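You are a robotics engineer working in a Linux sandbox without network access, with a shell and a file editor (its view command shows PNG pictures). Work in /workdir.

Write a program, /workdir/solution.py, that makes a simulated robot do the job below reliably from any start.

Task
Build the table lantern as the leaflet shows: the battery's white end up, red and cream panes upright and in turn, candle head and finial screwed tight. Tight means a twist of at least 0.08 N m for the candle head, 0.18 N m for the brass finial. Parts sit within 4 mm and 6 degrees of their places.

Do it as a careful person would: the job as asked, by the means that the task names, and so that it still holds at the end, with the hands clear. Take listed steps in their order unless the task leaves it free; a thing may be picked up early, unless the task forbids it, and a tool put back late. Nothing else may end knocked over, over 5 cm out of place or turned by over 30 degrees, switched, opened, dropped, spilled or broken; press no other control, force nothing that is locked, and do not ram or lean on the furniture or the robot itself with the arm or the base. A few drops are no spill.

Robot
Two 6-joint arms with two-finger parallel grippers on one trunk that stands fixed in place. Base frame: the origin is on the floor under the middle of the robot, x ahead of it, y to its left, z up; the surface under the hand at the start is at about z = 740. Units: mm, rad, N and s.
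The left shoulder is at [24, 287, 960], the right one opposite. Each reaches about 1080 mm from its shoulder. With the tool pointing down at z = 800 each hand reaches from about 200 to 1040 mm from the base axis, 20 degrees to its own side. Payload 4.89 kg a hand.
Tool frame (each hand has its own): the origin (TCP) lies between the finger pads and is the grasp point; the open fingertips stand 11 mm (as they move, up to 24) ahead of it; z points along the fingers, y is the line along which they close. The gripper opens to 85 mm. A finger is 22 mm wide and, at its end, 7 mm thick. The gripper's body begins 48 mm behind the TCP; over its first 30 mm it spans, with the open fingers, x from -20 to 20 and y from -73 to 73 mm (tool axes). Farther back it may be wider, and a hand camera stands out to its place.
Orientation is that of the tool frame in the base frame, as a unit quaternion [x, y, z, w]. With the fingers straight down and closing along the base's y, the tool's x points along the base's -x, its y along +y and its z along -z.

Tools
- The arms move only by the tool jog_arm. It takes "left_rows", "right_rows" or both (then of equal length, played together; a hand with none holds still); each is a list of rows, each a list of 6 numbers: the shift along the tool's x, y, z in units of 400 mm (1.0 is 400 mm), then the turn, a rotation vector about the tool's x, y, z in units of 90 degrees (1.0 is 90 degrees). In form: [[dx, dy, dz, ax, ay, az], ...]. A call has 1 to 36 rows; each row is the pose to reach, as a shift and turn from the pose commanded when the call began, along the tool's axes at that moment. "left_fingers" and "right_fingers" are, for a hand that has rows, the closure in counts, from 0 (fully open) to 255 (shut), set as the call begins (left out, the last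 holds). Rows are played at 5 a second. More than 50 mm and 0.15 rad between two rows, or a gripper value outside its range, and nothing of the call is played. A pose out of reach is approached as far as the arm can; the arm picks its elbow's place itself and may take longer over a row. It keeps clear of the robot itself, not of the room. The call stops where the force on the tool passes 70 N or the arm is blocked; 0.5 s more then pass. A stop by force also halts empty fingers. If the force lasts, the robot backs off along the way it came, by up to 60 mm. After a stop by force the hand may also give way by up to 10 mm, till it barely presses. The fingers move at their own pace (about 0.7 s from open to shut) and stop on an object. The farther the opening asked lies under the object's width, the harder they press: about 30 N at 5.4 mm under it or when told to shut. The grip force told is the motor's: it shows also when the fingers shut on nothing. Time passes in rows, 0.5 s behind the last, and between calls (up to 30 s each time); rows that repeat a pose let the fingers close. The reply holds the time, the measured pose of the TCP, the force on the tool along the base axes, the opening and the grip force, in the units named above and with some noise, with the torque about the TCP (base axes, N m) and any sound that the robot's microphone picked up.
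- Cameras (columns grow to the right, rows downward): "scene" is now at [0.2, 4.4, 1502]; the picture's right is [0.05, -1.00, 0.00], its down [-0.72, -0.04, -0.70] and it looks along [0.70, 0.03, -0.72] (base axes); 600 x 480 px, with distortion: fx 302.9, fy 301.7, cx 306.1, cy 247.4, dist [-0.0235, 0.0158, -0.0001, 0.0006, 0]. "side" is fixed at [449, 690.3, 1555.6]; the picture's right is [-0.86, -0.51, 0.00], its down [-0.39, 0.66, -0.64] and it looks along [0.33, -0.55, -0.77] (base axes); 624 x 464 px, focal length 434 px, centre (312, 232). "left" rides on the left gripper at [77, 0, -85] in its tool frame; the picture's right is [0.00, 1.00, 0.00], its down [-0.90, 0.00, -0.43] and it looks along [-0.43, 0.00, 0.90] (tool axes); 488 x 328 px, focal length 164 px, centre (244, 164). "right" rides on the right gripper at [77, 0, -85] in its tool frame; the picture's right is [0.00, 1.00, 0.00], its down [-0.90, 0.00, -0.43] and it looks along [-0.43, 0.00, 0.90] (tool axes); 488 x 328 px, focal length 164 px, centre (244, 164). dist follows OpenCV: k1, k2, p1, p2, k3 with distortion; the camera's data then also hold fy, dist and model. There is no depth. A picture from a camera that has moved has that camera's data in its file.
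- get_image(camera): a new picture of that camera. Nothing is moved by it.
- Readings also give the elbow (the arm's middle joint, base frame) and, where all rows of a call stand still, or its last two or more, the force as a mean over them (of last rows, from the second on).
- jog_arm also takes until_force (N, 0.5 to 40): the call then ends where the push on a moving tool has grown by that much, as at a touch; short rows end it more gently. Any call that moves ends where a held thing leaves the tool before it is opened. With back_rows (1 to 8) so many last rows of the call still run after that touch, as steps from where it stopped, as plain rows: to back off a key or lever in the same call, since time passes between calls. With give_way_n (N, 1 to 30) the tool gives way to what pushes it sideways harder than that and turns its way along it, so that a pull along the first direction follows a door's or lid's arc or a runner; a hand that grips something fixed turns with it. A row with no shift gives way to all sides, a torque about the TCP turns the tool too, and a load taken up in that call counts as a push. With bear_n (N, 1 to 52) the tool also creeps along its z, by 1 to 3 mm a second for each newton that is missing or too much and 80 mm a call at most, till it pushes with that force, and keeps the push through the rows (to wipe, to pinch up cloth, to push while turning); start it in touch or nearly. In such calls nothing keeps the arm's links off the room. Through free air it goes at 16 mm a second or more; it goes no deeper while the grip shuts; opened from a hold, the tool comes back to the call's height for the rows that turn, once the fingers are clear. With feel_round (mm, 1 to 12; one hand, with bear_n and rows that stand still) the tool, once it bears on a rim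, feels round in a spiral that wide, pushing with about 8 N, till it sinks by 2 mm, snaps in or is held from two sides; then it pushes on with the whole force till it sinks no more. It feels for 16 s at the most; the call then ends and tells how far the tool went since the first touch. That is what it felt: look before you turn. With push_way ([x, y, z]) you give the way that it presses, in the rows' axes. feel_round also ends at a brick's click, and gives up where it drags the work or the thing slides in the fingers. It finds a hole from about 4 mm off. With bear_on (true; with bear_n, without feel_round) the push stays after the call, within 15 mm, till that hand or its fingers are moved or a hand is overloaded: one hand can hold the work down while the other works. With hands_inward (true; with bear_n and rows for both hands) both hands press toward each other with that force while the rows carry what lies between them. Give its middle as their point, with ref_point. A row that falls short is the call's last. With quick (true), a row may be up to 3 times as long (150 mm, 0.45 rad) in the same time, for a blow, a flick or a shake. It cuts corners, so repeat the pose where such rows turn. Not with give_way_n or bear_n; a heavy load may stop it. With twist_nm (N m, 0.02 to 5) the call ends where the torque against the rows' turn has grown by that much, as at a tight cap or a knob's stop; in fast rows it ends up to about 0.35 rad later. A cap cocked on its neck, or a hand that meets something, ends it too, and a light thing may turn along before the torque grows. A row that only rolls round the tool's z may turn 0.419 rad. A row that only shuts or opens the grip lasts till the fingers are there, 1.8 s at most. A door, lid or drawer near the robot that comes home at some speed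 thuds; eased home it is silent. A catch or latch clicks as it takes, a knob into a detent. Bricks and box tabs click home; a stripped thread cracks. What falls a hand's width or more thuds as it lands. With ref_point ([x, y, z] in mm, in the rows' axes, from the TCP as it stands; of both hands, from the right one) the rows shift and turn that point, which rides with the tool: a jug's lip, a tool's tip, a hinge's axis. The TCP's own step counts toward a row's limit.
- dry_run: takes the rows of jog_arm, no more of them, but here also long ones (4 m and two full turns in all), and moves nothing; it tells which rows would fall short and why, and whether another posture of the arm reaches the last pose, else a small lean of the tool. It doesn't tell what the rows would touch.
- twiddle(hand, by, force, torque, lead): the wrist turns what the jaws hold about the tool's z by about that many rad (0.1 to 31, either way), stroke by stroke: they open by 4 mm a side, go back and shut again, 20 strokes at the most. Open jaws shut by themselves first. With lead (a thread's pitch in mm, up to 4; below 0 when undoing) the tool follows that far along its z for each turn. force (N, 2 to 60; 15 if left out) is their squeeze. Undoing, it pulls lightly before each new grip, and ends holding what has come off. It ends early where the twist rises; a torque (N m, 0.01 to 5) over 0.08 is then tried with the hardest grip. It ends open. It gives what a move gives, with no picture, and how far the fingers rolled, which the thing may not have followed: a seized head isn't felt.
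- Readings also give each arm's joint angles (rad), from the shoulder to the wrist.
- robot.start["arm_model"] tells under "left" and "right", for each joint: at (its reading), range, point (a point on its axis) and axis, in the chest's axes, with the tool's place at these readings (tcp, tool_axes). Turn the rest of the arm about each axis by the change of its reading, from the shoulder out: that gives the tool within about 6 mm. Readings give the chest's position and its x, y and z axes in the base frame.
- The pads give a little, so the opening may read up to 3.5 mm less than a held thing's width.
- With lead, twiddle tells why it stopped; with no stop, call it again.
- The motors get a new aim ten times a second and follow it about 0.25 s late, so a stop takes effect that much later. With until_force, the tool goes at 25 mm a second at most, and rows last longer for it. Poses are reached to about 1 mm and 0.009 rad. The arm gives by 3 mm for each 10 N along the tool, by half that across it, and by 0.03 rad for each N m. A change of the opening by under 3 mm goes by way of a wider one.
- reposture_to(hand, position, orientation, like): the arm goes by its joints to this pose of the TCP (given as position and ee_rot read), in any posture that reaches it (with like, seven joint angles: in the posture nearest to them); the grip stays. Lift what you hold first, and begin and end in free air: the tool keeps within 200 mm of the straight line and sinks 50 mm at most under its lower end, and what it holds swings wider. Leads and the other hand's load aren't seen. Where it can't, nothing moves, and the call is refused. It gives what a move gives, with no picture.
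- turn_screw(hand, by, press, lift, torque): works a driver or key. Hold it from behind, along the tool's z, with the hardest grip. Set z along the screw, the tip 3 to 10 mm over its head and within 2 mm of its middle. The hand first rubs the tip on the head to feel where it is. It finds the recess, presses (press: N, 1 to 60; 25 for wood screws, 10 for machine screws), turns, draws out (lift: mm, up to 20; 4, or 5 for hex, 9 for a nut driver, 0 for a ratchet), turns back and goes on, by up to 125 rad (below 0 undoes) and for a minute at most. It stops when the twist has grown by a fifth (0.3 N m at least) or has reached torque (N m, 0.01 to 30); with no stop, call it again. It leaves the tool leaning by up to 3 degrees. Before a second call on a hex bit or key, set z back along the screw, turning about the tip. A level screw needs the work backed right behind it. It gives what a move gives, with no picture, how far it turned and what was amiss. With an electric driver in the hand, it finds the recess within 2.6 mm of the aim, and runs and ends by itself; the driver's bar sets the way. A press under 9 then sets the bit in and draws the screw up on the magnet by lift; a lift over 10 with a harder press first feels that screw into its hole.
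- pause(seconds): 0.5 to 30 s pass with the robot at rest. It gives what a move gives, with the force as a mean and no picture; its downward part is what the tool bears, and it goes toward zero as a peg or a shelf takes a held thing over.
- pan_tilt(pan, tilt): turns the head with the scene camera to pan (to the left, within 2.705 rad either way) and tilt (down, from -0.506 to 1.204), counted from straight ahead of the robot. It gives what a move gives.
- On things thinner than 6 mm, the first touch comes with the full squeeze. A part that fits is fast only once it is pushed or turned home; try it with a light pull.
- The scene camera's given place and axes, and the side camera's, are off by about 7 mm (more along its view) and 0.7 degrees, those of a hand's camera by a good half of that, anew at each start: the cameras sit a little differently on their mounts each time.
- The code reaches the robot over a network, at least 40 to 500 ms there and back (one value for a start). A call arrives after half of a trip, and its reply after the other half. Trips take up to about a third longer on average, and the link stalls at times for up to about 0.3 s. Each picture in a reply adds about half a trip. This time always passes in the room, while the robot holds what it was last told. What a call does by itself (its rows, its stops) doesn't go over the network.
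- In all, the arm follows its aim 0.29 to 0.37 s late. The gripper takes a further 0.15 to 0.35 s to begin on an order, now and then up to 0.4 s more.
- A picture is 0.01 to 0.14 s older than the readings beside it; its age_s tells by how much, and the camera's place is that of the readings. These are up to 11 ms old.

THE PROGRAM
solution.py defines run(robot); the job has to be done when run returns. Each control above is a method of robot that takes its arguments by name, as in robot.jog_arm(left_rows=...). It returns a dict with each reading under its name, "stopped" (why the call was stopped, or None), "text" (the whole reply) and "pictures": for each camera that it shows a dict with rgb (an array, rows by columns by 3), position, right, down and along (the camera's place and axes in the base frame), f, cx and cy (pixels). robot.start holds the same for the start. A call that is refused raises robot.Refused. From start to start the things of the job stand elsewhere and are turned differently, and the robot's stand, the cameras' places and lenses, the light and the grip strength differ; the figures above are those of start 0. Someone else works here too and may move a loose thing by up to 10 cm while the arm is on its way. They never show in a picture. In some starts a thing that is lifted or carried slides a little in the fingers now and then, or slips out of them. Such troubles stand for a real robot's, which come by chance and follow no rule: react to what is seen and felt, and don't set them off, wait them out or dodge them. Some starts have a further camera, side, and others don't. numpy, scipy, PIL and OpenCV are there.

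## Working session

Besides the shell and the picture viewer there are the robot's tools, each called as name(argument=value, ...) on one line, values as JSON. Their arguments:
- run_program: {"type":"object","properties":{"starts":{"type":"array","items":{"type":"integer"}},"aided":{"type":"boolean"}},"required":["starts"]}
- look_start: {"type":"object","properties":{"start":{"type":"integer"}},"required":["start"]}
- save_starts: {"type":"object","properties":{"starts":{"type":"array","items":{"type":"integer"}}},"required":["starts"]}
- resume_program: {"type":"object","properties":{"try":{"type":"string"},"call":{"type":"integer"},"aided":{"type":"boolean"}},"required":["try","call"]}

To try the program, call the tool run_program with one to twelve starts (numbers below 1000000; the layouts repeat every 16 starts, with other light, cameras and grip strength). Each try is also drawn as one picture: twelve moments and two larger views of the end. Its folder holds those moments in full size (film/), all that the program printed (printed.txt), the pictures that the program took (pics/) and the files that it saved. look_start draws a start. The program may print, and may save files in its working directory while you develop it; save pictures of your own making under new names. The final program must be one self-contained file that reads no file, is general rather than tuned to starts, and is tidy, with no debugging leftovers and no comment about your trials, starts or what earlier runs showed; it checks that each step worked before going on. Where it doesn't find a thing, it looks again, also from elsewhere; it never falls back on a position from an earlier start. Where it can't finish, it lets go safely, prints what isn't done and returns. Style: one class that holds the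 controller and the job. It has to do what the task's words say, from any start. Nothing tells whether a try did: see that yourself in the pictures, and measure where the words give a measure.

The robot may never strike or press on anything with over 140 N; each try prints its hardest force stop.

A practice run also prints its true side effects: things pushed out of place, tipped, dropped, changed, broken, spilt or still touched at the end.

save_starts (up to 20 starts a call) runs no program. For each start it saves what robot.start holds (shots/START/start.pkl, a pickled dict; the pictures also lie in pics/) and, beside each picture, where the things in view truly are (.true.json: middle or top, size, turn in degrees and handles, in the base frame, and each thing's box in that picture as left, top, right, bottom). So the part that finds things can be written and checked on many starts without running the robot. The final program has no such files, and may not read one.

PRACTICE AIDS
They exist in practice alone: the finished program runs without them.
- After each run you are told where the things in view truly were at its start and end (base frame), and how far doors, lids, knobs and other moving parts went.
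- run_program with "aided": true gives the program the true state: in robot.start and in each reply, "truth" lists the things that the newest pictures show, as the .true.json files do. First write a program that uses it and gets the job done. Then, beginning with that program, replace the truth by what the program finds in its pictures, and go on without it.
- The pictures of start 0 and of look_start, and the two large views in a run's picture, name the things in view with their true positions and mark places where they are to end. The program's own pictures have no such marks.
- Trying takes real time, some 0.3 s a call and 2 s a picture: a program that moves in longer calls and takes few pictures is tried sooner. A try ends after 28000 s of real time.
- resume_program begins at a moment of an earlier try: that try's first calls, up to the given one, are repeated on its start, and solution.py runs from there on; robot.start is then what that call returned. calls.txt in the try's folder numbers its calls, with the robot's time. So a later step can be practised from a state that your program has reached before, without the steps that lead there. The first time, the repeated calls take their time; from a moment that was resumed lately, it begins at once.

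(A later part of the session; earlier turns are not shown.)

```bash
cd /workdir; cat src/a_geometry.py
```

```text
"""Builds the table lantern in the leaflet's order, by sight and by touch.

Every part has a small 3D model. Parts are found by their colours, measured by fitting the model's
edges to the hand cameras' pictures, and measured again in the fingers before they are set in.
Lengths are in mm, angles in degrees, and poses are 4x4 matrices in the robot's base frame.
"""
import functools
import itertools
from types import SimpleNamespace as Record

import cv2
import numpy as np
from scipy import ndimage
from scipy.spatial import ConvexHull
from scipy.spatial.transform import Rotation

TABLE = 740.0
TABLE_SIZE = np.array([690.0, 1277.0])
HANDS = ("left", "right")
UP = np.array([0.0, 0.0, 1.0])


# ---------------------------------------------------------------- poses

def shift(x=0.0, y=0.0, z=0.0):
    pose = np.eye(4)
    pose[:3, 3] = x, y, z
    return pose


def twist(offset, rotvec):
    pose = shift(*offset)
    pose[:3, :3] = Rotation.from_rotvec(rotvec).as_matrix()
    return pose


def turn(axis, degrees):
    return twist((0, 0, 0), np.eye(3)["xyz".index(axis)] * np.radians(degrees))


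def upright(x, y, z, yaw=0.0):
    return shift(x, y, z) @ turn("z", yaw)


def inverse(pose):
    return np.linalg.inv(pose)


def carry(pose, points):
    return np.asarray(points, float) @ pose[:3, :3].T + pose[:3, 3]


def rotvec_of(pose):
    return Rotation.from_matrix(pose[:3, :3]).as_rotvec()


def yaw_of(pose):
    return np.degrees(np.arctan2(-pose[0, 1], pose[1, 1]))


def lean_of(pose):
    return np.degrees(np.arccos(np.clip(pose[2, 2], -1, 1)))


def standing(pose):
    return lean_of(pose) < 25


def wrap(degrees, period=360.0):
    return (degrees + period / 2) % period - period / 2


def unit(vectors):
    return vectors / np.maximum(np.linalg.norm(vectors, axis=-1, keepdims=True), 1e-9)


def ramp(values, low, high):
    return np.clip((values - low) / (high - low), 0, 1)


def nudged(pose, step, pivot):
    """The pose shifted by step[:3] and turned about a pivot by the rotation vector step[3:]."""
    return twist(pivot + step[:3], step[3:]) @ shift(*-pivot) @ pose


def downward(yaw=0.0, tilt=0.0):
    """Tool axes with the fingers down, tilted away from the side that the camera is on."""
    return turn("z", yaw) @ turn("y", 180 - tilt)


# ---------------------------------------------------------------- models

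def ring(sides, radius, z):
    angles = np.arange(sides) * 2 * np.pi / sides
    return np.c_[radius * np.cos(angles), radius * np.sin(angles), np.full(sides, float(z))]


def lathe(sides, *profile):
    """The rings of a convex solid round the z axis, from (radius, z) pairs."""
    return np.array([ring(sides, radius, z) for radius, z in profile])


def prism(outline, *heights):
    return np.array([[(x, y, z) for x, y in outline] for z in heights], float)


def box(length, width, bottom, top):
    x, y = length / 2, width / 2
    return prism([(x, y), (-x, y), (-x, -y), (x, -y)], bottom, top)


def mirrored(half):
    """An outline from its half on the side of positive y."""
    return list(half) + [(x, -y) for x, y in reversed(half) if y > 0]


def planes_of(points):
    return np.unique(ConvexHull(np.reshape(points, (-1, 3))).equations.round(4), axis=0)


def surface_points(solid, step):
    """Points all over a convex body's surface."""
    corners = solid.reshape(-1, 3)
    points = []
    for a, b, c in corners[ConvexHull(corners).simplices]:
        count = int(max(np.linalg.norm(b - a), np.linalg.norm(c - a), np.linalg.norm(c - b)) / step) + 1
        points += [a + (b - a) * i / count + (c - a) * j / count
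                   for i in range(count + 1) for j in range(count + 1 - i)]
    points = np.array(points)
    return points[np.unique((points / step * 1.5).round(), axis=0, return_index=True)[1]]


def edges_of(rings):
    """The edges of a solid as (start, end, normal of one face, normal of the other)."""
    along = np.roll(rings, -1, axis=1)
    faces = unit(np.cross(along[:-1] - rings[:-1], rings[1:] - rings[:-1]))
    caps = np.broadcast_to(unit(np.cross(rings[0], along[0]).sum(axis=0)), rings[:1].shape)
    stack = np.concatenate([-caps, faces, caps])
    rims = np.stack([rings, along, stack[:-1], stack[1:]], axis=2)
    rails = np.stack([rings[:-1], rings[1:], faces, np.roll(faces, 1, axis=1)], axis=2)
    return np.concatenate([rims.reshape(-1, 4, 3), rails.reshape(-1, 4, 3)])


def outline_edges(loop):
    up = np.broadcast_to(UP, loop.shape)
    return np.stack([loop, np.roll(loop, -1, axis=0), up, up], axis=1)


def model(bodies=(), marks=(), fill=(), hollow=(), steps=(6, 6), period=0, colours=()):
    """A part's model.

    bodies are convex and show their edges, fill is convex and shows none, hollow bodies give
    edges alone, and marks are outlines on top faces. Level and upright edges are sampled at the
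    two steps. The part looks the same after a turn by period (0: after any turn). Each entry of
    colours names a material, points that show it, and a weight (below 0: they don't show it).
    """
    samples = []
    edges = [edges_of(body) for body in [*bodies, *hollow]] + [outline_edges(m) for m in marks]
    for start, end, one, other in np.concatenate(edges):
        count = max(1, int(np.linalg.norm(end - start) / steps[int(start[2] != end[2])]))
        samples += [(start + (end - start) * (k + 0.5) / count, unit(end - start), one, other)
                    for k in range(count)]
    points, tangents, one, other = np.array(samples).transpose(1, 0, 2)
    solids = [solid.reshape(-1, 3) for solid in [*bodies, *fill]]
    corners = np.concatenate(solids)
    return Record(points=points, tangents=tangents, one=one, other=other, period=period,
                  colours=list(colours), solids=solids, planes=[planes_of(s) for s in solids],
                  skin=np.concatenate([surface_points(solid, 12) for solid in solids]),
                  height=corners[:, 2].max(), radius=np.hypot(*corners[:, :2].T).max())


def carried_planes(shape, pose):
    back = inverse(pose)
    return [planes @ back for planes in shape.planes]


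def middle_of(shape, pose):
    return carry(pose, (0, 0, shape.height / 2))


def flipped(shape, pose):
    """The pose with the part's two ends swapped."""
    return pose @ shift(z=shape.height) @ turn("x", 180)


def resting(shape, pose):
    """The pose, tipped and lowered so that the part rests on the table on a face that can bear it."""
    corners, centre = np.concatenate(shape.solids), shape.skin.mean(axis=0)
    faces = planes_of(corners)
    feet = centre - faces[:, :3] * (faces[:, :3] @ centre + faces[:, 3])[:, None]
    normals = faces[distances(feet, [faces])[0] < 0.05, :3] @ pose[:3, :3].T
    tip = np.cross(normals[normals[:, 2].argmin()], -UP)
    pose = nudged(pose, np.r_[0, 0, 0, unit(tip) * np.arcsin(np.linalg.norm(tip))], middle_of(shape, pose))
    return shift(z=TABLE - carry(pose, corners)[:, 2].min()) @ pose


def lying(shape, pose):
    """The pose of the part when it is laid on its side."""
    across = unit(np.cross(UP, pose[:3, 2])) if abs(pose[2, 2]) < 0.9 else pose[:3, 0]
    step = np.r_[0, 0, 0, across * np.radians(90 - lean_of(pose))]
    return resting(shape, nudged(pose, step, middle_of(shape, pose)))


def assembly(frame, members):
    """One model of a frame and the parts in it, which are given as (model, pose in the frame)."""
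    members = [(frame, np.eye(4)), *members]
    whole = Record(**vars(frame))
    for field in ("points", "skin"):
        setattr(whole, field, np.concatenate([carry(pose, getattr(shape, field))
                                              for shape, pose in members]))
    for field in ("tangents", "one", "other"):
        setattr(whole, field, np.concatenate([getattr(shape, field) @ pose[:3, :3].T
                                              for shape, pose in members]))
    whole.planes = [planes for shape, pose in members for planes in carried_planes(shape, pose)]
    top = max((index for index, (shape, _) in enumerate(members) if shape.radius > 50), default=0)
    whole.colours = [(colour, carry(pose, probes), weight / (len(members) - 1 if index > top else 1))
                     for index, (shape, pose) in enumerate(members) if index >= top
                     for colour, probes, weight in shape.colours]
    whole.height = whole.skin[:, 2].max()
    return whole


def disc(radii, z, sides=6):
    return np.concatenate([ring(sides, radius, z) for radius in radii])


def post_model(side=14.45, thick=12.7, lip=3.6, slot=5.0, depth=5.8, height=142.2, **facts):
    """A post is the corner of a hexagonal wall, with a groove for a pane at either end."""
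    apex, along, inward = np.array([9.1, 0]), np.array([-0.5, 0.866]), np.array([-0.866, -0.5])
    end, outer, floor, back, inner, heel = (
        tuple(apex + along * (side - deep) + inward * across) for deep, across in
        ((0, 0), (0, lip), (depth, lip), (depth, lip + slot), (0, lip + slot), (0, thick)))
    wing = [tuple(apex), end, outer, floor]
    pieces = [wing, [(x, -y) for x, y in wing], mirrored([tuple(apex), floor, back]),
              mirrored([back, inner, heel])]
    outline = mirrored([tuple(apex), end, outer, floor, back, inner, heel])
    return model(fill=[prism(piece, 0, height) for piece in pieces],
                 hollow=[prism(outline, 0, height)], steps=(1.8, 12), period=360, **facts)


SOCKET = prism(mirrored([(81.0, 0), (73.3, 13.9), (60.6, 6.7)]), 24)[0]
POST_RACK = [upright(x, y, 6, 180) for x in (-27, 27) for y in (-70, 0, 70)]
PANE_RACK = [upright(0, y, 6) for y in (87.5, 52.5, 17.5, -17.5, -52.5, -87.5)]
POST_SEATS = [turn("z", 60 * k) @ shift(70.4, 0, 10) for k in range(6)]
PANE_SEATS = [turn("z", 30 + 60 * k) @ shift(63, 0, 26) @ turn("z", 90) for k in range(6)]
LEAFLET_LEAN = turn("y", 28)

MODELS = {
    "base": model(
        [lathe(6, (95, 2.7), (95, 24)), lathe(24, (12.5, 30), (12.5, 64.7))],
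        [carry(turn("z", 60 * k), SOCKET) for k in range(6)] + [ring(16, 7.9, 64.7)],
        [lathe(16, (21.5, 24), (21.5, 28), (19, 30)), lathe(6, (80, 0), (80, 3))], period=60,
        colours=[("wood", disc((45, 86), 24), 1), ("brass", disc((16,), 30), 0.6),
                 ("wood", carry(turn("z", 30), disc((100,), 12)), -0.6)]),
    "crown": model(
        [lathe(6, (92, 0), (92, 18)), lathe(6, (13.5, 18), (13.5, 61))],
        fill=[lathe(8, (3.5, 61), (3.5, 78))], period=60,
        colours=[("wood", disc((18, 45, 65, 84), 18), 1), ("brass", disc((16,), 30), -1),
                 ("wood", carry(turn("z", 30), disc((98,), 10)), -0.6)]),
    "roof": model(
        [lathe(6, (102, 3.5), (102, 6)), lathe(6, (26.4, 33), (26.4, 46))], [ring(6, 14.6, 46)],
        [lathe(6, (90, 0), (99, 6), (60, 15)), lathe(6, (60, 15), (26, 33))], period=60,
        colours=[("green", carry(turn("z", 15), disc((50, 80), 12, 12)), 1),
                 ("green", carry(turn("z", 30), disc((104,), 0)), -0.6)]),
    "battery": model(
        [lathe(16, (7, 0), (7, 34)), lathe(16, (7, 34), (7, 48))], steps=(3, 4),
        colours=[("blue", np.array([(0, 0, 8), (0, 0, 16), (0, 0, 24)]), 1),
                 ("blue", disc((28,), 16), -1)]),
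    "candle head": model(
        [lathe(24, (17, 0), (17, 40))], fill=[lathe(8, (2, 40), (4.6, 49), (0.5, 64))],
        colours=[("white", disc((11,), 40), 1), ("white", disc((34,), 30, 10), -1),
                 ("paper", disc((34,), 30, 10), -1)]),
    "chimney": model(
        [lathe(24, (26.5, 0), (26.5, 99.5))], [ring(24, 23, 99.5)],
        colours=[("frost", np.concatenate([disc((14,), z) for z in (15, 50, 85)]), 1),
                 ("frost", disc((70,), 50, 10), -1)]),
    "finial": model(
        [lathe(24, (18, 0), (18, 3), (13, 7)), lathe(24, (13, 7), (13, 20), (5, 26))],
        fill=[lathe(8, (5, 26), (6.5, 29), (1, 35))],
        colours=[("brass", disc((0, 9), 12), 1), ("brass", disc((34,), 8, 10), -1),
                 ("wood", disc((34,), 8, 10), -1), ("pine", disc((34,), 8, 10), -0.5)]),
    "post": post_model(colours=[("wood", np.array([(0, 0, z) for z in range(35, 140, 20)]), 1)]),
    "pane": model(
        [box(60, 4, 0, 125)], steps=(1.3, 8), period=180,
        colours=[("yellow", np.array([(x, 0, 124) for x in (-20, 0, 20)]), 1),
                 ("red", np.array([(x, 0, z) for x in (-20, 20) for z in (40, 100)]), 0.5)]),
    "post rack": model(
        [box(98.5, 200.4, 0, 30.5)], [carry(seat, ring(16, 14.7, 24.5)) for seat in POST_RACK],
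        steps=(8, 12), period=180,
        colours=[("pine", box(80, 70, 30, 30)[0], 0.5), ("pine", box(86, 186, 30, 30)[0], 0.5)]),
    "pane rack": model(
        [box(79.6, 214.2, 0, 28.4)], [carry(seat, box(63, 5.6, 22.4, 22.4)[0]) for seat in PANE_RACK],
        steps=(8, 12), period=180,
        colours=[("pine", np.array([(x, y, 26) for x in (-35, 35)
                                    for y in range(-100, 101, 40)]), 1),
                 ("pine", box(60, 250, 10, 10)[0], -0.5)]),
    "block": model(
        [box(52.5, 52.5, 0, 25)], period=90,
        colours=[("pine", box(34, 34, 25, 25)[0], 1), ("pine", disc((55,), 10, 10), -1)]),
    "leaflet": model(
        [carry(LEAFLET_LEAN, box(2, 420, 0, 300))], steps=(15, 15), period=360,
        colours=[("paper", carry(LEAFLET_LEAN, [(0, y, z) for y in range(-200, 201, 50)
                                                for z in (12, 95, 185, 285)]), 1),
                 ("paper", np.array([(-22, y, 0) for y in range(-200, 201, 50)]), -0.6),
                 ("paper", carry(LEAFLET_LEAN, [(0, y, z) for y in (-232, 232)
                                                for z in (10, 40, 70)]), -0.5)]),
}


def rod(materials, radius, bottom, top):
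    """Points inside a round piece, which show one of the materials, and points round it."""
    heights = np.linspace(bottom + 3, top - 3, 5)
    outside = [ring(5, radius + 9, z) for z in heights[::2]]
    outside += [ring(4, radius / 2, z) for z in (bottom - 8, top + 8)]
    return [(materials, np.concatenate([ring(3, radius / 2, z) for z in heights]), 1),
            (materials, np.concatenate(outside), -1)]


def sheet(xs, zs):
    return np.array([(x, 0, z) for x in xs for z in zs], float)


# How the parts that can topple look from any side, as (materials, points, weight).
PANE_COLOURS = ("red", "green", "yellow", "white")
LOOKS = {
    "battery": rod(("blue",), 7, 0, 34) + [(("white", "paper", "frost"), disc((3,), 42, 3), 0.3)],
    "candle head": rod(("white", "paper"), 17, 0, 40) + [(("brass", "wood"), sheet([0], (47, 50, 53)), 0.5)],
    "chimney": rod(("frost", "paper", "white"), 26.5, 0, 99.5),
    "finial": rod(("brass",), 14, 0, 30),
    "post": rod(("wood",), 9, 0, 142),
    "pane": [(PANE_COLOURS, sheet((-22, 0, 22), (3, 25, 50, 75, 100, 122)), 1),
             (PANE_COLOURS, np.r_[sheet((-39, 39), (10, 45, 80, 115)), sheet((-20, 0, 20), (-9, 134))], -1)],
}


# ---------------------------------------------------------------- arms and hands

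SHOULDERS = {"left": np.array([60.0, 420.0, 960.0]), "right": np.array([60.0, -420.0, 960.0])}
PARKED = {"left": shift(430, 540, 1120) @ downward(), "right": shift(430, -540, 1120) @ downward()}
CAMERA_MOUNT = shift(76.6, 0, -84.7) @ turn("y", -25.51) @ turn("z", 90)


def fingertips(opening):
    """How far the fingertips stand ahead of the tool's origin."""
    return np.sqrt(57.15 ** 2 - (opening / 2 - 5.6) ** 2) - 32.6


def hand_solids(opening):
    """Convex bodies that cover the gripper, in the tool's frame."""
    inner, tip = opening / 2, fingertips(opening)
    knuckle = -70 - 25 * (opening / 85) ** 2
    finger = [(11.5, [(inner, tip), (inner + 7, tip), (inner + 13, tip - 7), (inner + 13, tip - 38),
                      (inner, tip - 38)]),
              (14, [(inner, tip - 37), (inner + 14, tip - 37), (inner + 33, tip - 46),
                    (70, knuckle), (30, -95), (inner, tip - 50)]),
              (19.5, [(inner + 1, tip - 46), (inner + 12, tip - 42), (22, -90), (6, -85)])]
    solids = [np.array([(x, side * y, z) for x in (-half, half) for y, z in outline])
              for half, outline in finger for side in (-1, 1)]
    return solids + [box(40, 76, -100, -48), lathe(12, (39, -280), (39, -95)),
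                     carry(shift(-45), box(26, 38, -124, -80)),
                     carry(shift(68), box(62, 32, -122, -80))]


def hidden(points, eye, planes, grow):
    """Which points a convex body, grown by a margin, hides from the eye."""
    start = points @ planes[:, :3].T + planes[:, 3] - grow
    rate = (eye - points) @ planes[:, :3].T
    crossing = -start / np.where(np.abs(rate) < 1e-9, 1e-9, rate)
    enters = np.where(rate < 0, crossing, 0).max(axis=1)
    leaves = np.where(rate >= 0, crossing, 1).min(axis=1)
    return np.maximum(enters, 0) < np.minimum(leaves, 1)


@functools.lru_cache(maxsize=None)
def hand_skin(opening):
    """Points on the gripper, and the room that each of them stands for."""
    solids = hand_solids(opening)
    steps = [4] * 2 + [7] * 5 + [14] * (len(solids) - 7)
    skins = [surface_points(solid, step) for solid, step in zip(solids, steps)]
    return np.concatenate(skins), np.repeat(np.array(steps) / 2 - 2, [len(skin) for skin in skins])


def posture(hand, pose):
    """For a pose of the tool: the arm's spare reach, the last joint's roll, the wrist's joints."""
    side = 1 if hand == "left" else -1
    wrist = carry(pose, (0, 0, -242)) - SHOULDERS[hand]
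    heading = np.arctan2(wrist[1], wrist[0]) + side * np.arcsin(min(134 / np.hypot(*wrist[:2]), 1))
    across = np.array([-np.sin(heading), np.cos(heading), 0.0])
    link = unit(np.cross(pose[:3, 2], across))
    joints = np.array([wrist, wrist - 100 * link, wrist - 100 * link + side * 134 * across])
    return Record(spare=797 - np.linalg.norm(joints[2]), heading=np.degrees(heading),
                  roll=np.degrees(np.arctan2(-link @ pose[:3, 1], -link @ pose[:3, 0])),
                  joints=joints + SHOULDERS[hand])


def within_reach(hand, pose):
    """The pose, drawn in toward the shoulder as far as the arm needs."""
    inward = unit((SHOULDERS[hand] - pose[:3, 3]) * (1, 1, 0))
    for _ in range(3):
        pose = shift(*inward * max(0.0, 2 - posture(hand, pose).spare)) @ pose
    return pose


def straight_way(hand, start, goal, step):
    """Poses from start to goal, eased at both ends, turning the way that the wrist allows."""
    first, last = posture(hand, start), posture(hand, goal)
    spin = wrap(yaw_of(goal) - yaw_of(start))
    spin += 360 * round((last.roll + last.heading - first.roll - first.heading - spin) / 360)
    rest = rotvec_of(inverse(turn("z", spin) @ start) @ goal)
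    offset = goal[:3, 3] - start[:3, 3]
    rows = max(np.linalg.norm(offset) / step, (np.radians(abs(spin)) + np.linalg.norm(rest)) / 0.14)
    count = int(rows) + (3 if rows > 1 else 1)
    paces = np.minimum(np.minimum(np.arange(count), np.arange(count)[::-1]) + 1, 3)
    paces = paces if count > 4 else np.ones(count)
    return [nudged(start, np.r_[offset * t, 0, 0, np.radians(spin) * t], start[:3, 3])
            @ twist((0, 0, 0), rest * t) for t in np.cumsum(paces) / paces.sum()]


def distances(points, solids):
    """How far at least each point (columns) is outside each convex solid (rows)."""
    planes = np.concatenate(solids)
    firsts = np.cumsum([0] + [len(solid) for solid in solids[:-1]])
    return np.maximum.reduceat(planes[:, :3] @ points.T + planes[:, 3:], firsts)


def clearance(points, room, solids):
    """The least distance from points, less the room round each, to convex solids."""
    if not solids:
        return np.inf
    room, some = np.broadcast_to(room, len(points)), np.r_[0:len(points):len(points) // 200 + 1, -3:0]
    rough = (distances(points[some], solids) - room[some]).min(axis=1)
    near = [solid for solid, gap in zip(solids, rough) if gap < rough.min() + 25]
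    return (distances(points, near) - room).min()


def buried(shape, pose, solids):
    """The share of a part's surface that would be well inside the solids at this pose."""
    return np.mean(distances(carry(pose, shape.skin), solids).min(axis=0) < -3)
```

```bash
cd /workdir; cat src/b_vision.py
```

```text
# ---------------------------------------------------------------- pictures

def make_view(picture, lens, opening):
    """A hand camera's picture. Its lens record holds the corrections that calibration finds."""
    axes = np.array([picture["right"], picture["down"], picture["along"]], float).T
    told = twist(picture["position"], Rotation.from_matrix(axes).as_rotvec())
    rgb = cv2.GaussianBlur(np.asarray(picture["rgb"], np.float32), (0, 0), 0.6)
    return Record(rgb=rgb, told=told, tool=told @ inverse(CAMERA_MOUNT), lens=lens, f=picture["f"],
                  centre=np.array([picture["cx"], picture["cy"]]) - 0.5, maps=None,
                  gripper=[planes_of(solid) for solid in hand_solids(opening)[:7]])


def camera_of(view):
    return view.told @ twist(view.lens.error[:3], view.lens.error[3:6])


def project(view, points):
    local = carry(inverse(camera_of(view)), points)
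    focal = view.f * (1 + view.lens.error[6])
    return focal * local[..., :2] / np.maximum(local[..., 2:], 1.0) + view.centre


def in_picture(view, pixels, border=3):
    size = np.array(view.rgb.shape[1::-1])
    return ((pixels > border) & (pixels < size - 1 - border)).all(axis=-1)


def behind_gripper(view, points, grow):
    to_tool = inverse(view.tool)
    local, eye = carry(to_tool, points), carry(to_tool, camera_of(view)[:3, 3])
    return np.any([hidden(local, eye, planes, grow) for planes in view.gripper], axis=0)


def colour_maps(view):
    """How much each pixel looks like each material, judged against the table's own colour."""
    if view.maps is not None:
        return view.maps
    rows, columns = np.mgrid[:view.rgb.shape[0]:2, :view.rgb.shape[1]:2]
    rays = np.dstack([(columns - view.centre[0]) / view.f, (rows - view.centre[1]) / view.f,
                      np.ones(rows.shape)])
    covered = behind_gripper(view, carry(camera_of(view), 400 * rays.reshape(-1, 3)), 4)
    covered = cv2.resize(covered.reshape(rows.shape).astype(np.uint8), view.rgb.shape[1::-1])
    if view.lens.white is None:
        grid = np.array(list(itertools.product(range(600, 950, 10), range(-300, 600, 10), [TABLE])))
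        pixels = project(view, grid)
        column, row = pixels[in_picture(view, pixels)].astype(int).T
        seen = view.rgb[row, column][covered[row, column] == 0]
        view.lens.white = np.median(seen[seen[:, 1] > 0.85 * np.median(seen[:, 1])], axis=0)
    red, light, blue = np.log((view.rgb + 6) / (view.lens.white + 6)).transpose(2, 0, 1)
    warm, sunny = red - light, light - blue
    table = (ramp(np.abs(warm), 0.1, 0.06) * ramp(np.abs(sunny - 0.05), 0.16, 0.11)
             * ramp(light, -0.8, -0.6) * (1 - covered))
    contrast = light - cv2.blur(light * table, (71, 71)) / (cv2.blur(table, (71, 71)) + 1e-3)
    plain = ramp(np.abs(warm), 0.14, 0.07)
    wood = np.maximum(ramp(warm - sunny, 0.1, 0.28), ramp(warm, 0.38, 0.55) * ramp(sunny, 0.8, 0.6))
    view.maps = {
        "wood": wood * ramp(warm, 0.02, 0.1),
        "red": ramp(warm, 0.6, 1.0),
        "green": ramp(-warm, 0.15, 0.35) * ramp(sunny, -0.4, -0.25),
        "blue": ramp(-warm - sunny, 0.2, 0.55) * ramp(-sunny, 0.1, 0.22) * ramp(-warm, 0.04, 0.12),
        "brass": ramp(sunny - warm, 0.2, 0.5) * ramp(warm, -0.1, 0),
        "yellow": ramp(sunny, 0.15, 0.35) * ramp(light, -0.7, -0.35),
        "pine": ramp(warm, 0.07, 0.15) * ramp(sunny, 0.04, 0.14) * (1 - wood),
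        "white": ramp(contrast, 0.06, 0.22) * plain * ramp(np.abs(sunny + 0.02), 0.2, 0.1),
        "frost": ramp(-contrast, 0.04, 0.16) * plain * ramp(np.abs(sunny + 0.1), 0.16, 0.08)
        * ramp(light, -1.0, -0.8),
        "paper": ramp(-sunny, 0.06, 0.12) * plain * ramp(light, -0.5, -0.25),
        "table": table,
        "open": 1.0 - covered}
    view.maps = {name: values.astype(np.float32) for name, values in view.maps.items()}
    return view.maps


def sample(picture, pixels):
    return cv2.remap(picture, pixels.astype(np.float32), None, cv2.INTER_LINEAR)


def without(view, parts):
    """The view with what these parts cover ruled out."""
    maps = dict(colour_maps(view))
    maps["open"] = maps["open"].copy()
    for corners in [carry(part.pose, solid) for part in parts for solid in MODELS[part.kind].solids]:
        if (carry(inverse(camera_of(view)), corners)[:, 2] > 20).all():
            outline = cv2.convexHull(project(view, corners).round().astype(np.int32))
            cv2.fillConvexPoly(maps["open"], outline, 0.0)
    return Record(**{**vars(view), "maps": maps})


def colour_score(shape, places, axes, views):
    """How well the colours in the views agree with a part at each of these places."""
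    score = 0.0
    for colour, probes, weight in shape.colours:
        points = places[:, None] + probes @ axes[:3, :3].T
        total = count = 0.0
        for view in views:
            maps, pixels = colour_maps(view), project(view, points)
            seen = sample(maps["open"], pixels)
            total += (seen * sample(maps[colour], pixels)).sum(axis=1)
            count += seen.sum(axis=1)
        score += weight * total / np.maximum(count, min(1.5, 0.5 * len(views)) * len(probes))
    return score / sum(weight for _, _, weight in shape.colours if weight > 0)


def colour_candidates(shape, heading, views, allowed, count):
    """The best places on the table for a part turned about so, by colour, as (score, pose)."""
    step = float(np.clip(shape.radius / 8, 4, 14))
    xs, ys = np.arange(440, 1200, step), np.arange(-620, 860, step)
    places = np.stack(np.meshgrid(xs, ys, [TABLE]), axis=-1).reshape(-1, 3)
    places = places[allowed(places)]
    if not len(places):
        return []
    yaws = heading + (np.zeros(1) if not shape.period else np.arange(-30, 30, 7.5)
                      if shape.period == 60 else np.arange(-36, 37, 6))
    scores = np.array([np.concatenate([colour_score(shape, chunk, turn("z", yaw), views) for chunk
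                                       in np.array_split(places, len(places) // 8000 + 1)])
                       for yaw in yaws])
    best, found = scores.max(axis=0), []
    for _ in range(count):
        index = best.argmax()
        place, yaw, score = places[index], yaws[scores[:, index].argmax()], best[index]
        nearby = place + np.mgrid[-3:4, -3:4, :1].reshape(3, -1).T * step / 3
        for angle in yaw + np.arange(-4.5, 5, 1.5) if shape.period else [0]:
            finer = colour_score(shape, nearby, turn("z", angle), views)
            if finer.max() > score:
                place, yaw, score = nearby[finer.argmax()], angle, finer.max()
        found.append((score, upright(*place, yaw)))
        best = np.where(np.linalg.norm(places - place, axis=1) < shape.radius + 25, -9, best)
    return found


def evidence(points, views, materials):
    """How surely all the views that can see these points show one of the materials there."""
    value, count = 1.0, 0
    for view in views:
        maps, pixels = colour_maps(view), project(view, points)
        seen = sample(maps["open"], pixels) > 0.5
        shown = sample(np.max([maps[material] for material in materials], axis=0), pixels)
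        value, count = np.minimum(value, np.where(seen, shown, 1.0)), count + seen
    return np.where(count > 1, value, 0.3)


def looks_score(looks, poses, views):
    """How well the colours in the views agree with a part in each of these poses."""
    return sum(weight * evidence(probes @ poses[:, :3, :3].transpose(0, 2, 1) + poses[:, None, :3, 3],
                                 views, materials).mean(axis=1) for materials, probes, weight in looks)


def toppled_candidates(shape, looks, views, solids, low, high):
    """The poses, however the part may lie, that agree best with the colours between two corners."""
    random, (materials, inside, _) = np.random.default_rng(0), looks[0]
    seeds = np.dstack([random.uniform(low, high, (900, 900, 2)), TABLE + 220 * random.random((900, 900)) ** 2.5])
    seeds = seeds[evidence(seeds, views, materials) > 0.45]
    if not len(seeds):
        return []

    def merit(poses):
        lowest = (poses[:, 2, :3] @ np.concatenate(shape.solids).T).min(axis=1) + poses[:, 2, 3] - TABLE
        return looks_score(looks, poses, views) - ramp(-lowest, 4, 12) - 0.1 * ramp(lowest, 3, 10)

    size = 24000
    angles = np.c_[random.uniform(0, 360, size), random.choice([0, 90, 90, 180], size), np.zeros(size)]
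    poses = np.tile(np.eye(4), (size, 1, 1))
    poses[:, :3, :3] = Rotation.from_euler("ZXZ", angles, degrees=True).as_matrix()
    poses[::3, :3, :3] = Rotation.random(size // 3, 0).as_matrix()
    anchors = inside[random.integers(len(inside), size=size), :, None]
    poses[:, :3, 3] = seeds[random.integers(len(seeds), size=size)] - (poses[:, :3, :3] @ anchors)[..., 0]
    poses, centre = poses[np.argsort(-merit(poses))[:200]], shift(z=shape.height / 2)
    for reach in (6, 4, 3, 2, 1.5, 1):
        steps = np.tile(np.eye(4), (len(poses) * 16, 1, 1))
        noise = random.normal(size=(len(steps), 6)) * reach * (np.arange(len(steps)) % 16 > 0)[:, None]
        steps[:, :3, 3] = noise[:, :3]
        steps[:, :3, :3] = Rotation.from_rotvec(noise[:, 3:] * 1.5 / shape.height).as_matrix()
        tries = np.repeat(poses, 16, axis=0) @ centre @ steps @ inverse(centre)
        poses = tries[merit(tries).reshape(-1, 16).argmax(axis=1) + 16 * np.arange(len(poses))]
    scores = merit(poses) - [buried(shape, pose, solids) > 0.35 for pose in poses]
    middles, found = (poses @ centre)[:, :3, 3], []
    while len(found) < 3 and scores.max() > 0.12:
        best = scores.argmax()
        found.append(poses[best])
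        scores[(np.linalg.norm(middles - middles[best], axis=1) < shape.height / 2)
               & (np.abs(poses[:, :3, 2] @ poses[best, :3, 2]) > 0.8)] = 0
    return found


def picture_is_upright(pose, views):
    """Whether a pane in this pose has its blossoms or leaves, which fill the upper half, on top."""
    face, moment = sheet(range(-20, 21, 2), range(14, 112, 2)), 0.0
    for view in views:
        pixels = project(view, carry(pose, face))[None]
        red, green, _ = sample(view.rgb, pixels)[0].T + 10
        seen = sample(colour_maps(view)["open"], pixels)[0] > 0.5
        if seen.mean() > 0.9:
            motif = np.abs(np.log(red / green) - np.median(np.log(red / green)))
            moment += (motif * seen) @ (face[:, 2] - face[:, 2].mean())
    return moment >= 0


GRID = np.mgrid[400:1250:5, -700:950:5, TABLE:TABLE + 1].transpose(1, 2, 3, 0)[:, :, 0]


def on_grid(values, places):
    cells = np.rint((places[..., :2] - GRID[0, 0, :2]) / 5).astype(int)
    cells = np.clip(cells, 0, np.array(values.shape) - 1)
    return values[cells[..., 0], cells[..., 1]]


def away(place):
    """For each cell of the grid, its level distance from a place."""
    return np.linalg.norm(GRID[..., :2] - place[:2], axis=-1)


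def table_corner(views):
    """The near right corner of the table top, from where the views show it bare."""
    seen = np.max([sample(colour_maps(view)["table"], project(view, GRID)) for view in views], axis=0)
    labels = ndimage.label(ndimage.binary_opening(seen > 0.5, np.ones((3, 3))))[0]
    middle = labels[(np.abs(GRID[..., :2] - (780, 100)) < (180, 400)).all(axis=-1)]
    bare = labels == np.bincount(middle[middle > 0]).argmax()
    near = [GRID[column.argmax(), 0, 0] for column in bare.T[np.abs(GRID[0, :, 1]) < 350] if column.any()]
    right = [GRID[0, row.argmax(), 1] for row in bare[np.abs(GRID[:, 0, 0] - 800) < 170] if row.any()]
    return np.array([np.percentile(near, 30), np.median(right)])


def depth_inside(cells):
    """For each cell of the grid, how far it lies inside a region; below 0 outside."""
    return 5 * (ndimage.distance_transform_edt(cells) - ndimage.distance_transform_edt(~cells))


# ---------------------------------------------------------------- fitting models to edges

def visible_edges(shape, pose, view, others):
    """The model's edge samples that this view shows: points, pixels, and normals in the picture."""
    eye = camera_of(view)[:3, 3]
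    own_eye = carry(inverse(pose), eye)
    one = ((own_eye - shape.points) * shape.one).sum(axis=1) > 0
    other = ((own_eye - shape.points) * shape.other).sum(axis=1) > 0
    bend = (shape.one * shape.other).sum(axis=1)
    chosen = np.flatnonzero((one != other) | (one & other & ((bend < 0.8) | (bend > 0.9999))))
    for planes in shape.planes:
        chosen = chosen[~hidden(shape.points[chosen], own_eye, planes, -0.4)]
    points = carry(pose, shape.points[chosen])
    keep = in_picture(view, project(view, points)) & ~behind_gripper(view, points, 2.5)
    for planes in others:
        keep[keep] = ~hidden(points[keep], eye, planes, 0.3)
    chosen, points = chosen[keep], points[keep]
    pixels = project(view, points)
    along = project(view, points + shape.tangents[chosen] @ pose[:3, :3].T) - pixels
    return Record(view=view, points=points, pixels=pixels, normals=unit(along)[:, ::-1] * (-1, 1),
                  weight=np.minimum(np.linalg.norm(along, axis=1) * 1.6, 1.0)
                  * np.where((one != other)[chosen], 1.0, 0.5))


def edge_profiles(edges, reach):
    """Edge strength across each sample: offsets in pixels, raw slope, and a share from 0 to 1."""
    offsets = np.arange(-reach - 0.5, reach + 0.51, 0.25)
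    across = edges.pixels[:, None] + edges.normals[:, None] * offsets[:, None]
    along = edges.normals[:, None, ::-1] * (1, -1)
    colour = np.mean([cv2.remap(edges.view.rgb, (across + k * along).astype(np.float32), None,
                                cv2.INTER_CUBIC, borderMode=cv2.BORDER_REPLICATE)
                      for k in (-1, 0, 1)], axis=0)
    slope = np.linalg.norm(colour[:, 4:] - colour[:, :-4], axis=2)
    relative = (slope / (colour[:, 2:-2].mean(axis=2) + 30)) ** 2
    return offsets[2:-2], slope, relative / (relative + 0.09 ** 2)


def edge_offsets(edges, reach):
    """Where the picture's edge lies from each sample, in pixels, and how clear it is."""
    offsets, slope, share = edge_profiles(edges, reach + 0.5)
    peaks = (slope[:, 1:-1] >= slope[:, :-2]) & (slope[:, 1:-1] > slope[:, 2:])
    liking = peaks * slope[:, 1:-1] * np.exp(-(offsets[1:-1] / reach) ** 2)
    rows, best = np.arange(len(slope)), liking.argmax(axis=1) + 1
    before, peak, after = (slope[rows, best + k] for k in (-1, 0, 1))
    between = 0.5 * (before - after) / np.minimum(before - 2 * peak + after, -1e-6)
    return offsets[best] + 0.25 * np.clip(between, -1, 1), share[rows, best] * peaks.any(axis=1)


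def edge_weights(edges, offsets, share, reach):
    return edges.weight * share / (1 + (offsets / (0.3 * reach)) ** 2) / 0.6 ** 2


def edge_jacobians(edges, pivot):
    """How the samples move across their edges with the part's pose and with the lens error."""
    view, camera = edges.view, camera_of(edges.view)
    local = carry(inverse(camera), edges.points)
    outward = ((edges.pixels - view.centre) * edges.normals).sum(axis=1, keepdims=True)
    slope = np.c_[view.f * edges.normals, -outward] / local[:, 2:]
    world = slope @ camera[:3, :3].T
    return (np.c_[world, np.cross(edges.points - pivot, world)],
            np.c_[-slope, np.cross(slope, local), outward])


def freedom(x=0.0, y=0.0, z=0.0, roll=0.0, pitch=0.0, yaw=0.0, axes=np.eye(4)):
    """How far a pose may be off along and about some axes, as a matrix of standard steps."""
    spread = np.r_[x, y, z, np.radians([roll, pitch, yaw])]
    return np.kron(np.eye(2), axes[:3, :3]) * spread


def search_pose(shape, pose, views, spread, pivot, others, random):
    """The pose within the spread at which the model's edges meet the most edges in the views."""
    sets = [visible_edges(shape, pose, view, others) for view in views]
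    sets = [edges for edges in sets if len(edges.points)]
    if not sets:
        return np.zeros(6)
    moves = np.concatenate([edge_jacobians(edges, pivot)[0] for edges in sets]) @ spread
    reach = float(np.clip(np.ceil(2.5 * np.linalg.norm(moves, axis=1).max()), 2, 30))
    share = np.concatenate([edge_profiles(edges, reach)[2] * 1.5 * edges.weight[:, None]
                            for edges in sets])
    share = (share - 0.7 * ndimage.uniform_filter1d(share, 21, axis=1)) / len(share)
    tries, rows = np.zeros((1, 6)), np.arange(len(share))
    for scale, count in ((1.1, 2500), (0.3, 800), (0.1, 400)):
        tries = np.r_[tries, tries[random.integers(len(tries), size=count)]
                      + random.normal(size=(count, 6)) * scale * spread.any(axis=0)]
        columns = np.clip(np.rint((tries @ moves.T + reach) * 4).astype(int), 0, share.shape[1] - 1)
        scores = share[rows, columns].sum(axis=1) - 0.004 * (tries ** 2).sum(axis=1)
        tries = tries[np.argsort(-scores)[:12]]
    return spread @ tries[0]


def edges_met(edges, offsets, share):
    return (edges.weight * ramp(share, 0.1, 0.4) * ramp(np.abs(offsets), 1.3, 0.6)).sum()


def height_support(shape, pose, view, others):
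    """Of the model's edges that tell its height, the share that the view shows at this pose."""
    edges = visible_edges(shape, pose, view, others)
    if not len(edges.points):
        return 0.0
    edges.weight = edges.weight * edge_jacobians(edges, pose[:3, 3])[0][:, 2] ** 2
    return edges_met(edges, *edge_offsets(edges, 1.5)) / (edges.weight.sum() + 1)


def fit_pose(shape, pose, views, spread, others=(), pivot=(0, 0, 0), search=True):
    """Fits a model to the views. Gives the pose, the share of its edges found, and its doubt."""
    random = np.random.default_rng(0)
    pivot, step = carry(pose, pivot), np.zeros(6)
    for scale in (1.0, 0.35) if search else ():
        step += search_pose(shape, nudged(pose, step, pivot), views, spread * scale,
                            pivot + step[:3], others, random)
    amount, support, seen = np.linalg.pinv(spread) @ step, 0.0, 0
    for reach in (2.5, 2.0, 1.5, 1.5):
        step = spread @ amount
        normal, pull, found, total = np.eye(6), -amount, 0.0, 0.0
        for view in views:
            edges = visible_edges(shape, nudged(pose, step, pivot), view, others)
            if len(edges.points):
                offsets, share = edge_offsets(edges, reach)
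                moves = edge_jacobians(edges, pivot + step[:3])[0] @ spread
                weights = edge_weights(edges, offsets, share, reach)
                normal += moves.T @ (moves * weights[:, None])
                pull += moves.T @ (offsets * weights)
                found += edges_met(edges, offsets, share)
                total += edges.weight.sum()
        amount = amount + np.linalg.solve(normal, pull)
        support, seen = found / max(total, 6.0), total
    return Record(pose=nudged(pose, spread @ amount, pivot), support=support, seen=seen,
                  doubt=spread @ np.linalg.solve(normal, spread.T))


def calibrate(shape, pose, views, others):
    """Adjusts the lenses' errors and a part's place together to fit the views; gives the place."""
    lenses = list({id(view.lens): view.lens for view in views}.values())
    stiffness = np.tile(np.array([3, 3, 3, 0.006, 0.006, 0.006, 0.01]) ** -2.0, len(lenses))
    for reach in (7, 6, 5, 4, 4, 3, 3, 2.5, 2, 2, 1.5, 1.5, 1.5):
        normal = np.diag(np.r_[stiffness, 0.01, 0.01, 100])
        pull = np.r_[-stiffness * np.concatenate([lens.error for lens in lenses]), 0, 0, 0]
        for view in views:
            edges = visible_edges(shape, pose, view, others)
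            if len(edges.points):
                offsets, share = edge_offsets(edges, reach)
                by_pose, by_lens = edge_jacobians(edges, pose[:3, 3])
                moves = np.hstack([by_lens * (lens is view.lens) for lens in lenses]
                                  + [by_pose[:, (0, 1, 5)]])
                weights = edge_weights(edges, offsets, share, reach)
                normal += moves.T @ (moves * weights[:, None])
                pull += moves.T @ (offsets * weights)
        *changes, x, y, yaw = np.linalg.solve(normal, pull)
        for lens, change in zip(lenses, np.reshape(changes, (-1, 7))):
            lens.error = lens.error + change
        pose = nudged(pose, np.array([x, y, 0, 0, 0, yaw]), pose[:3, 3])
    return pose
```

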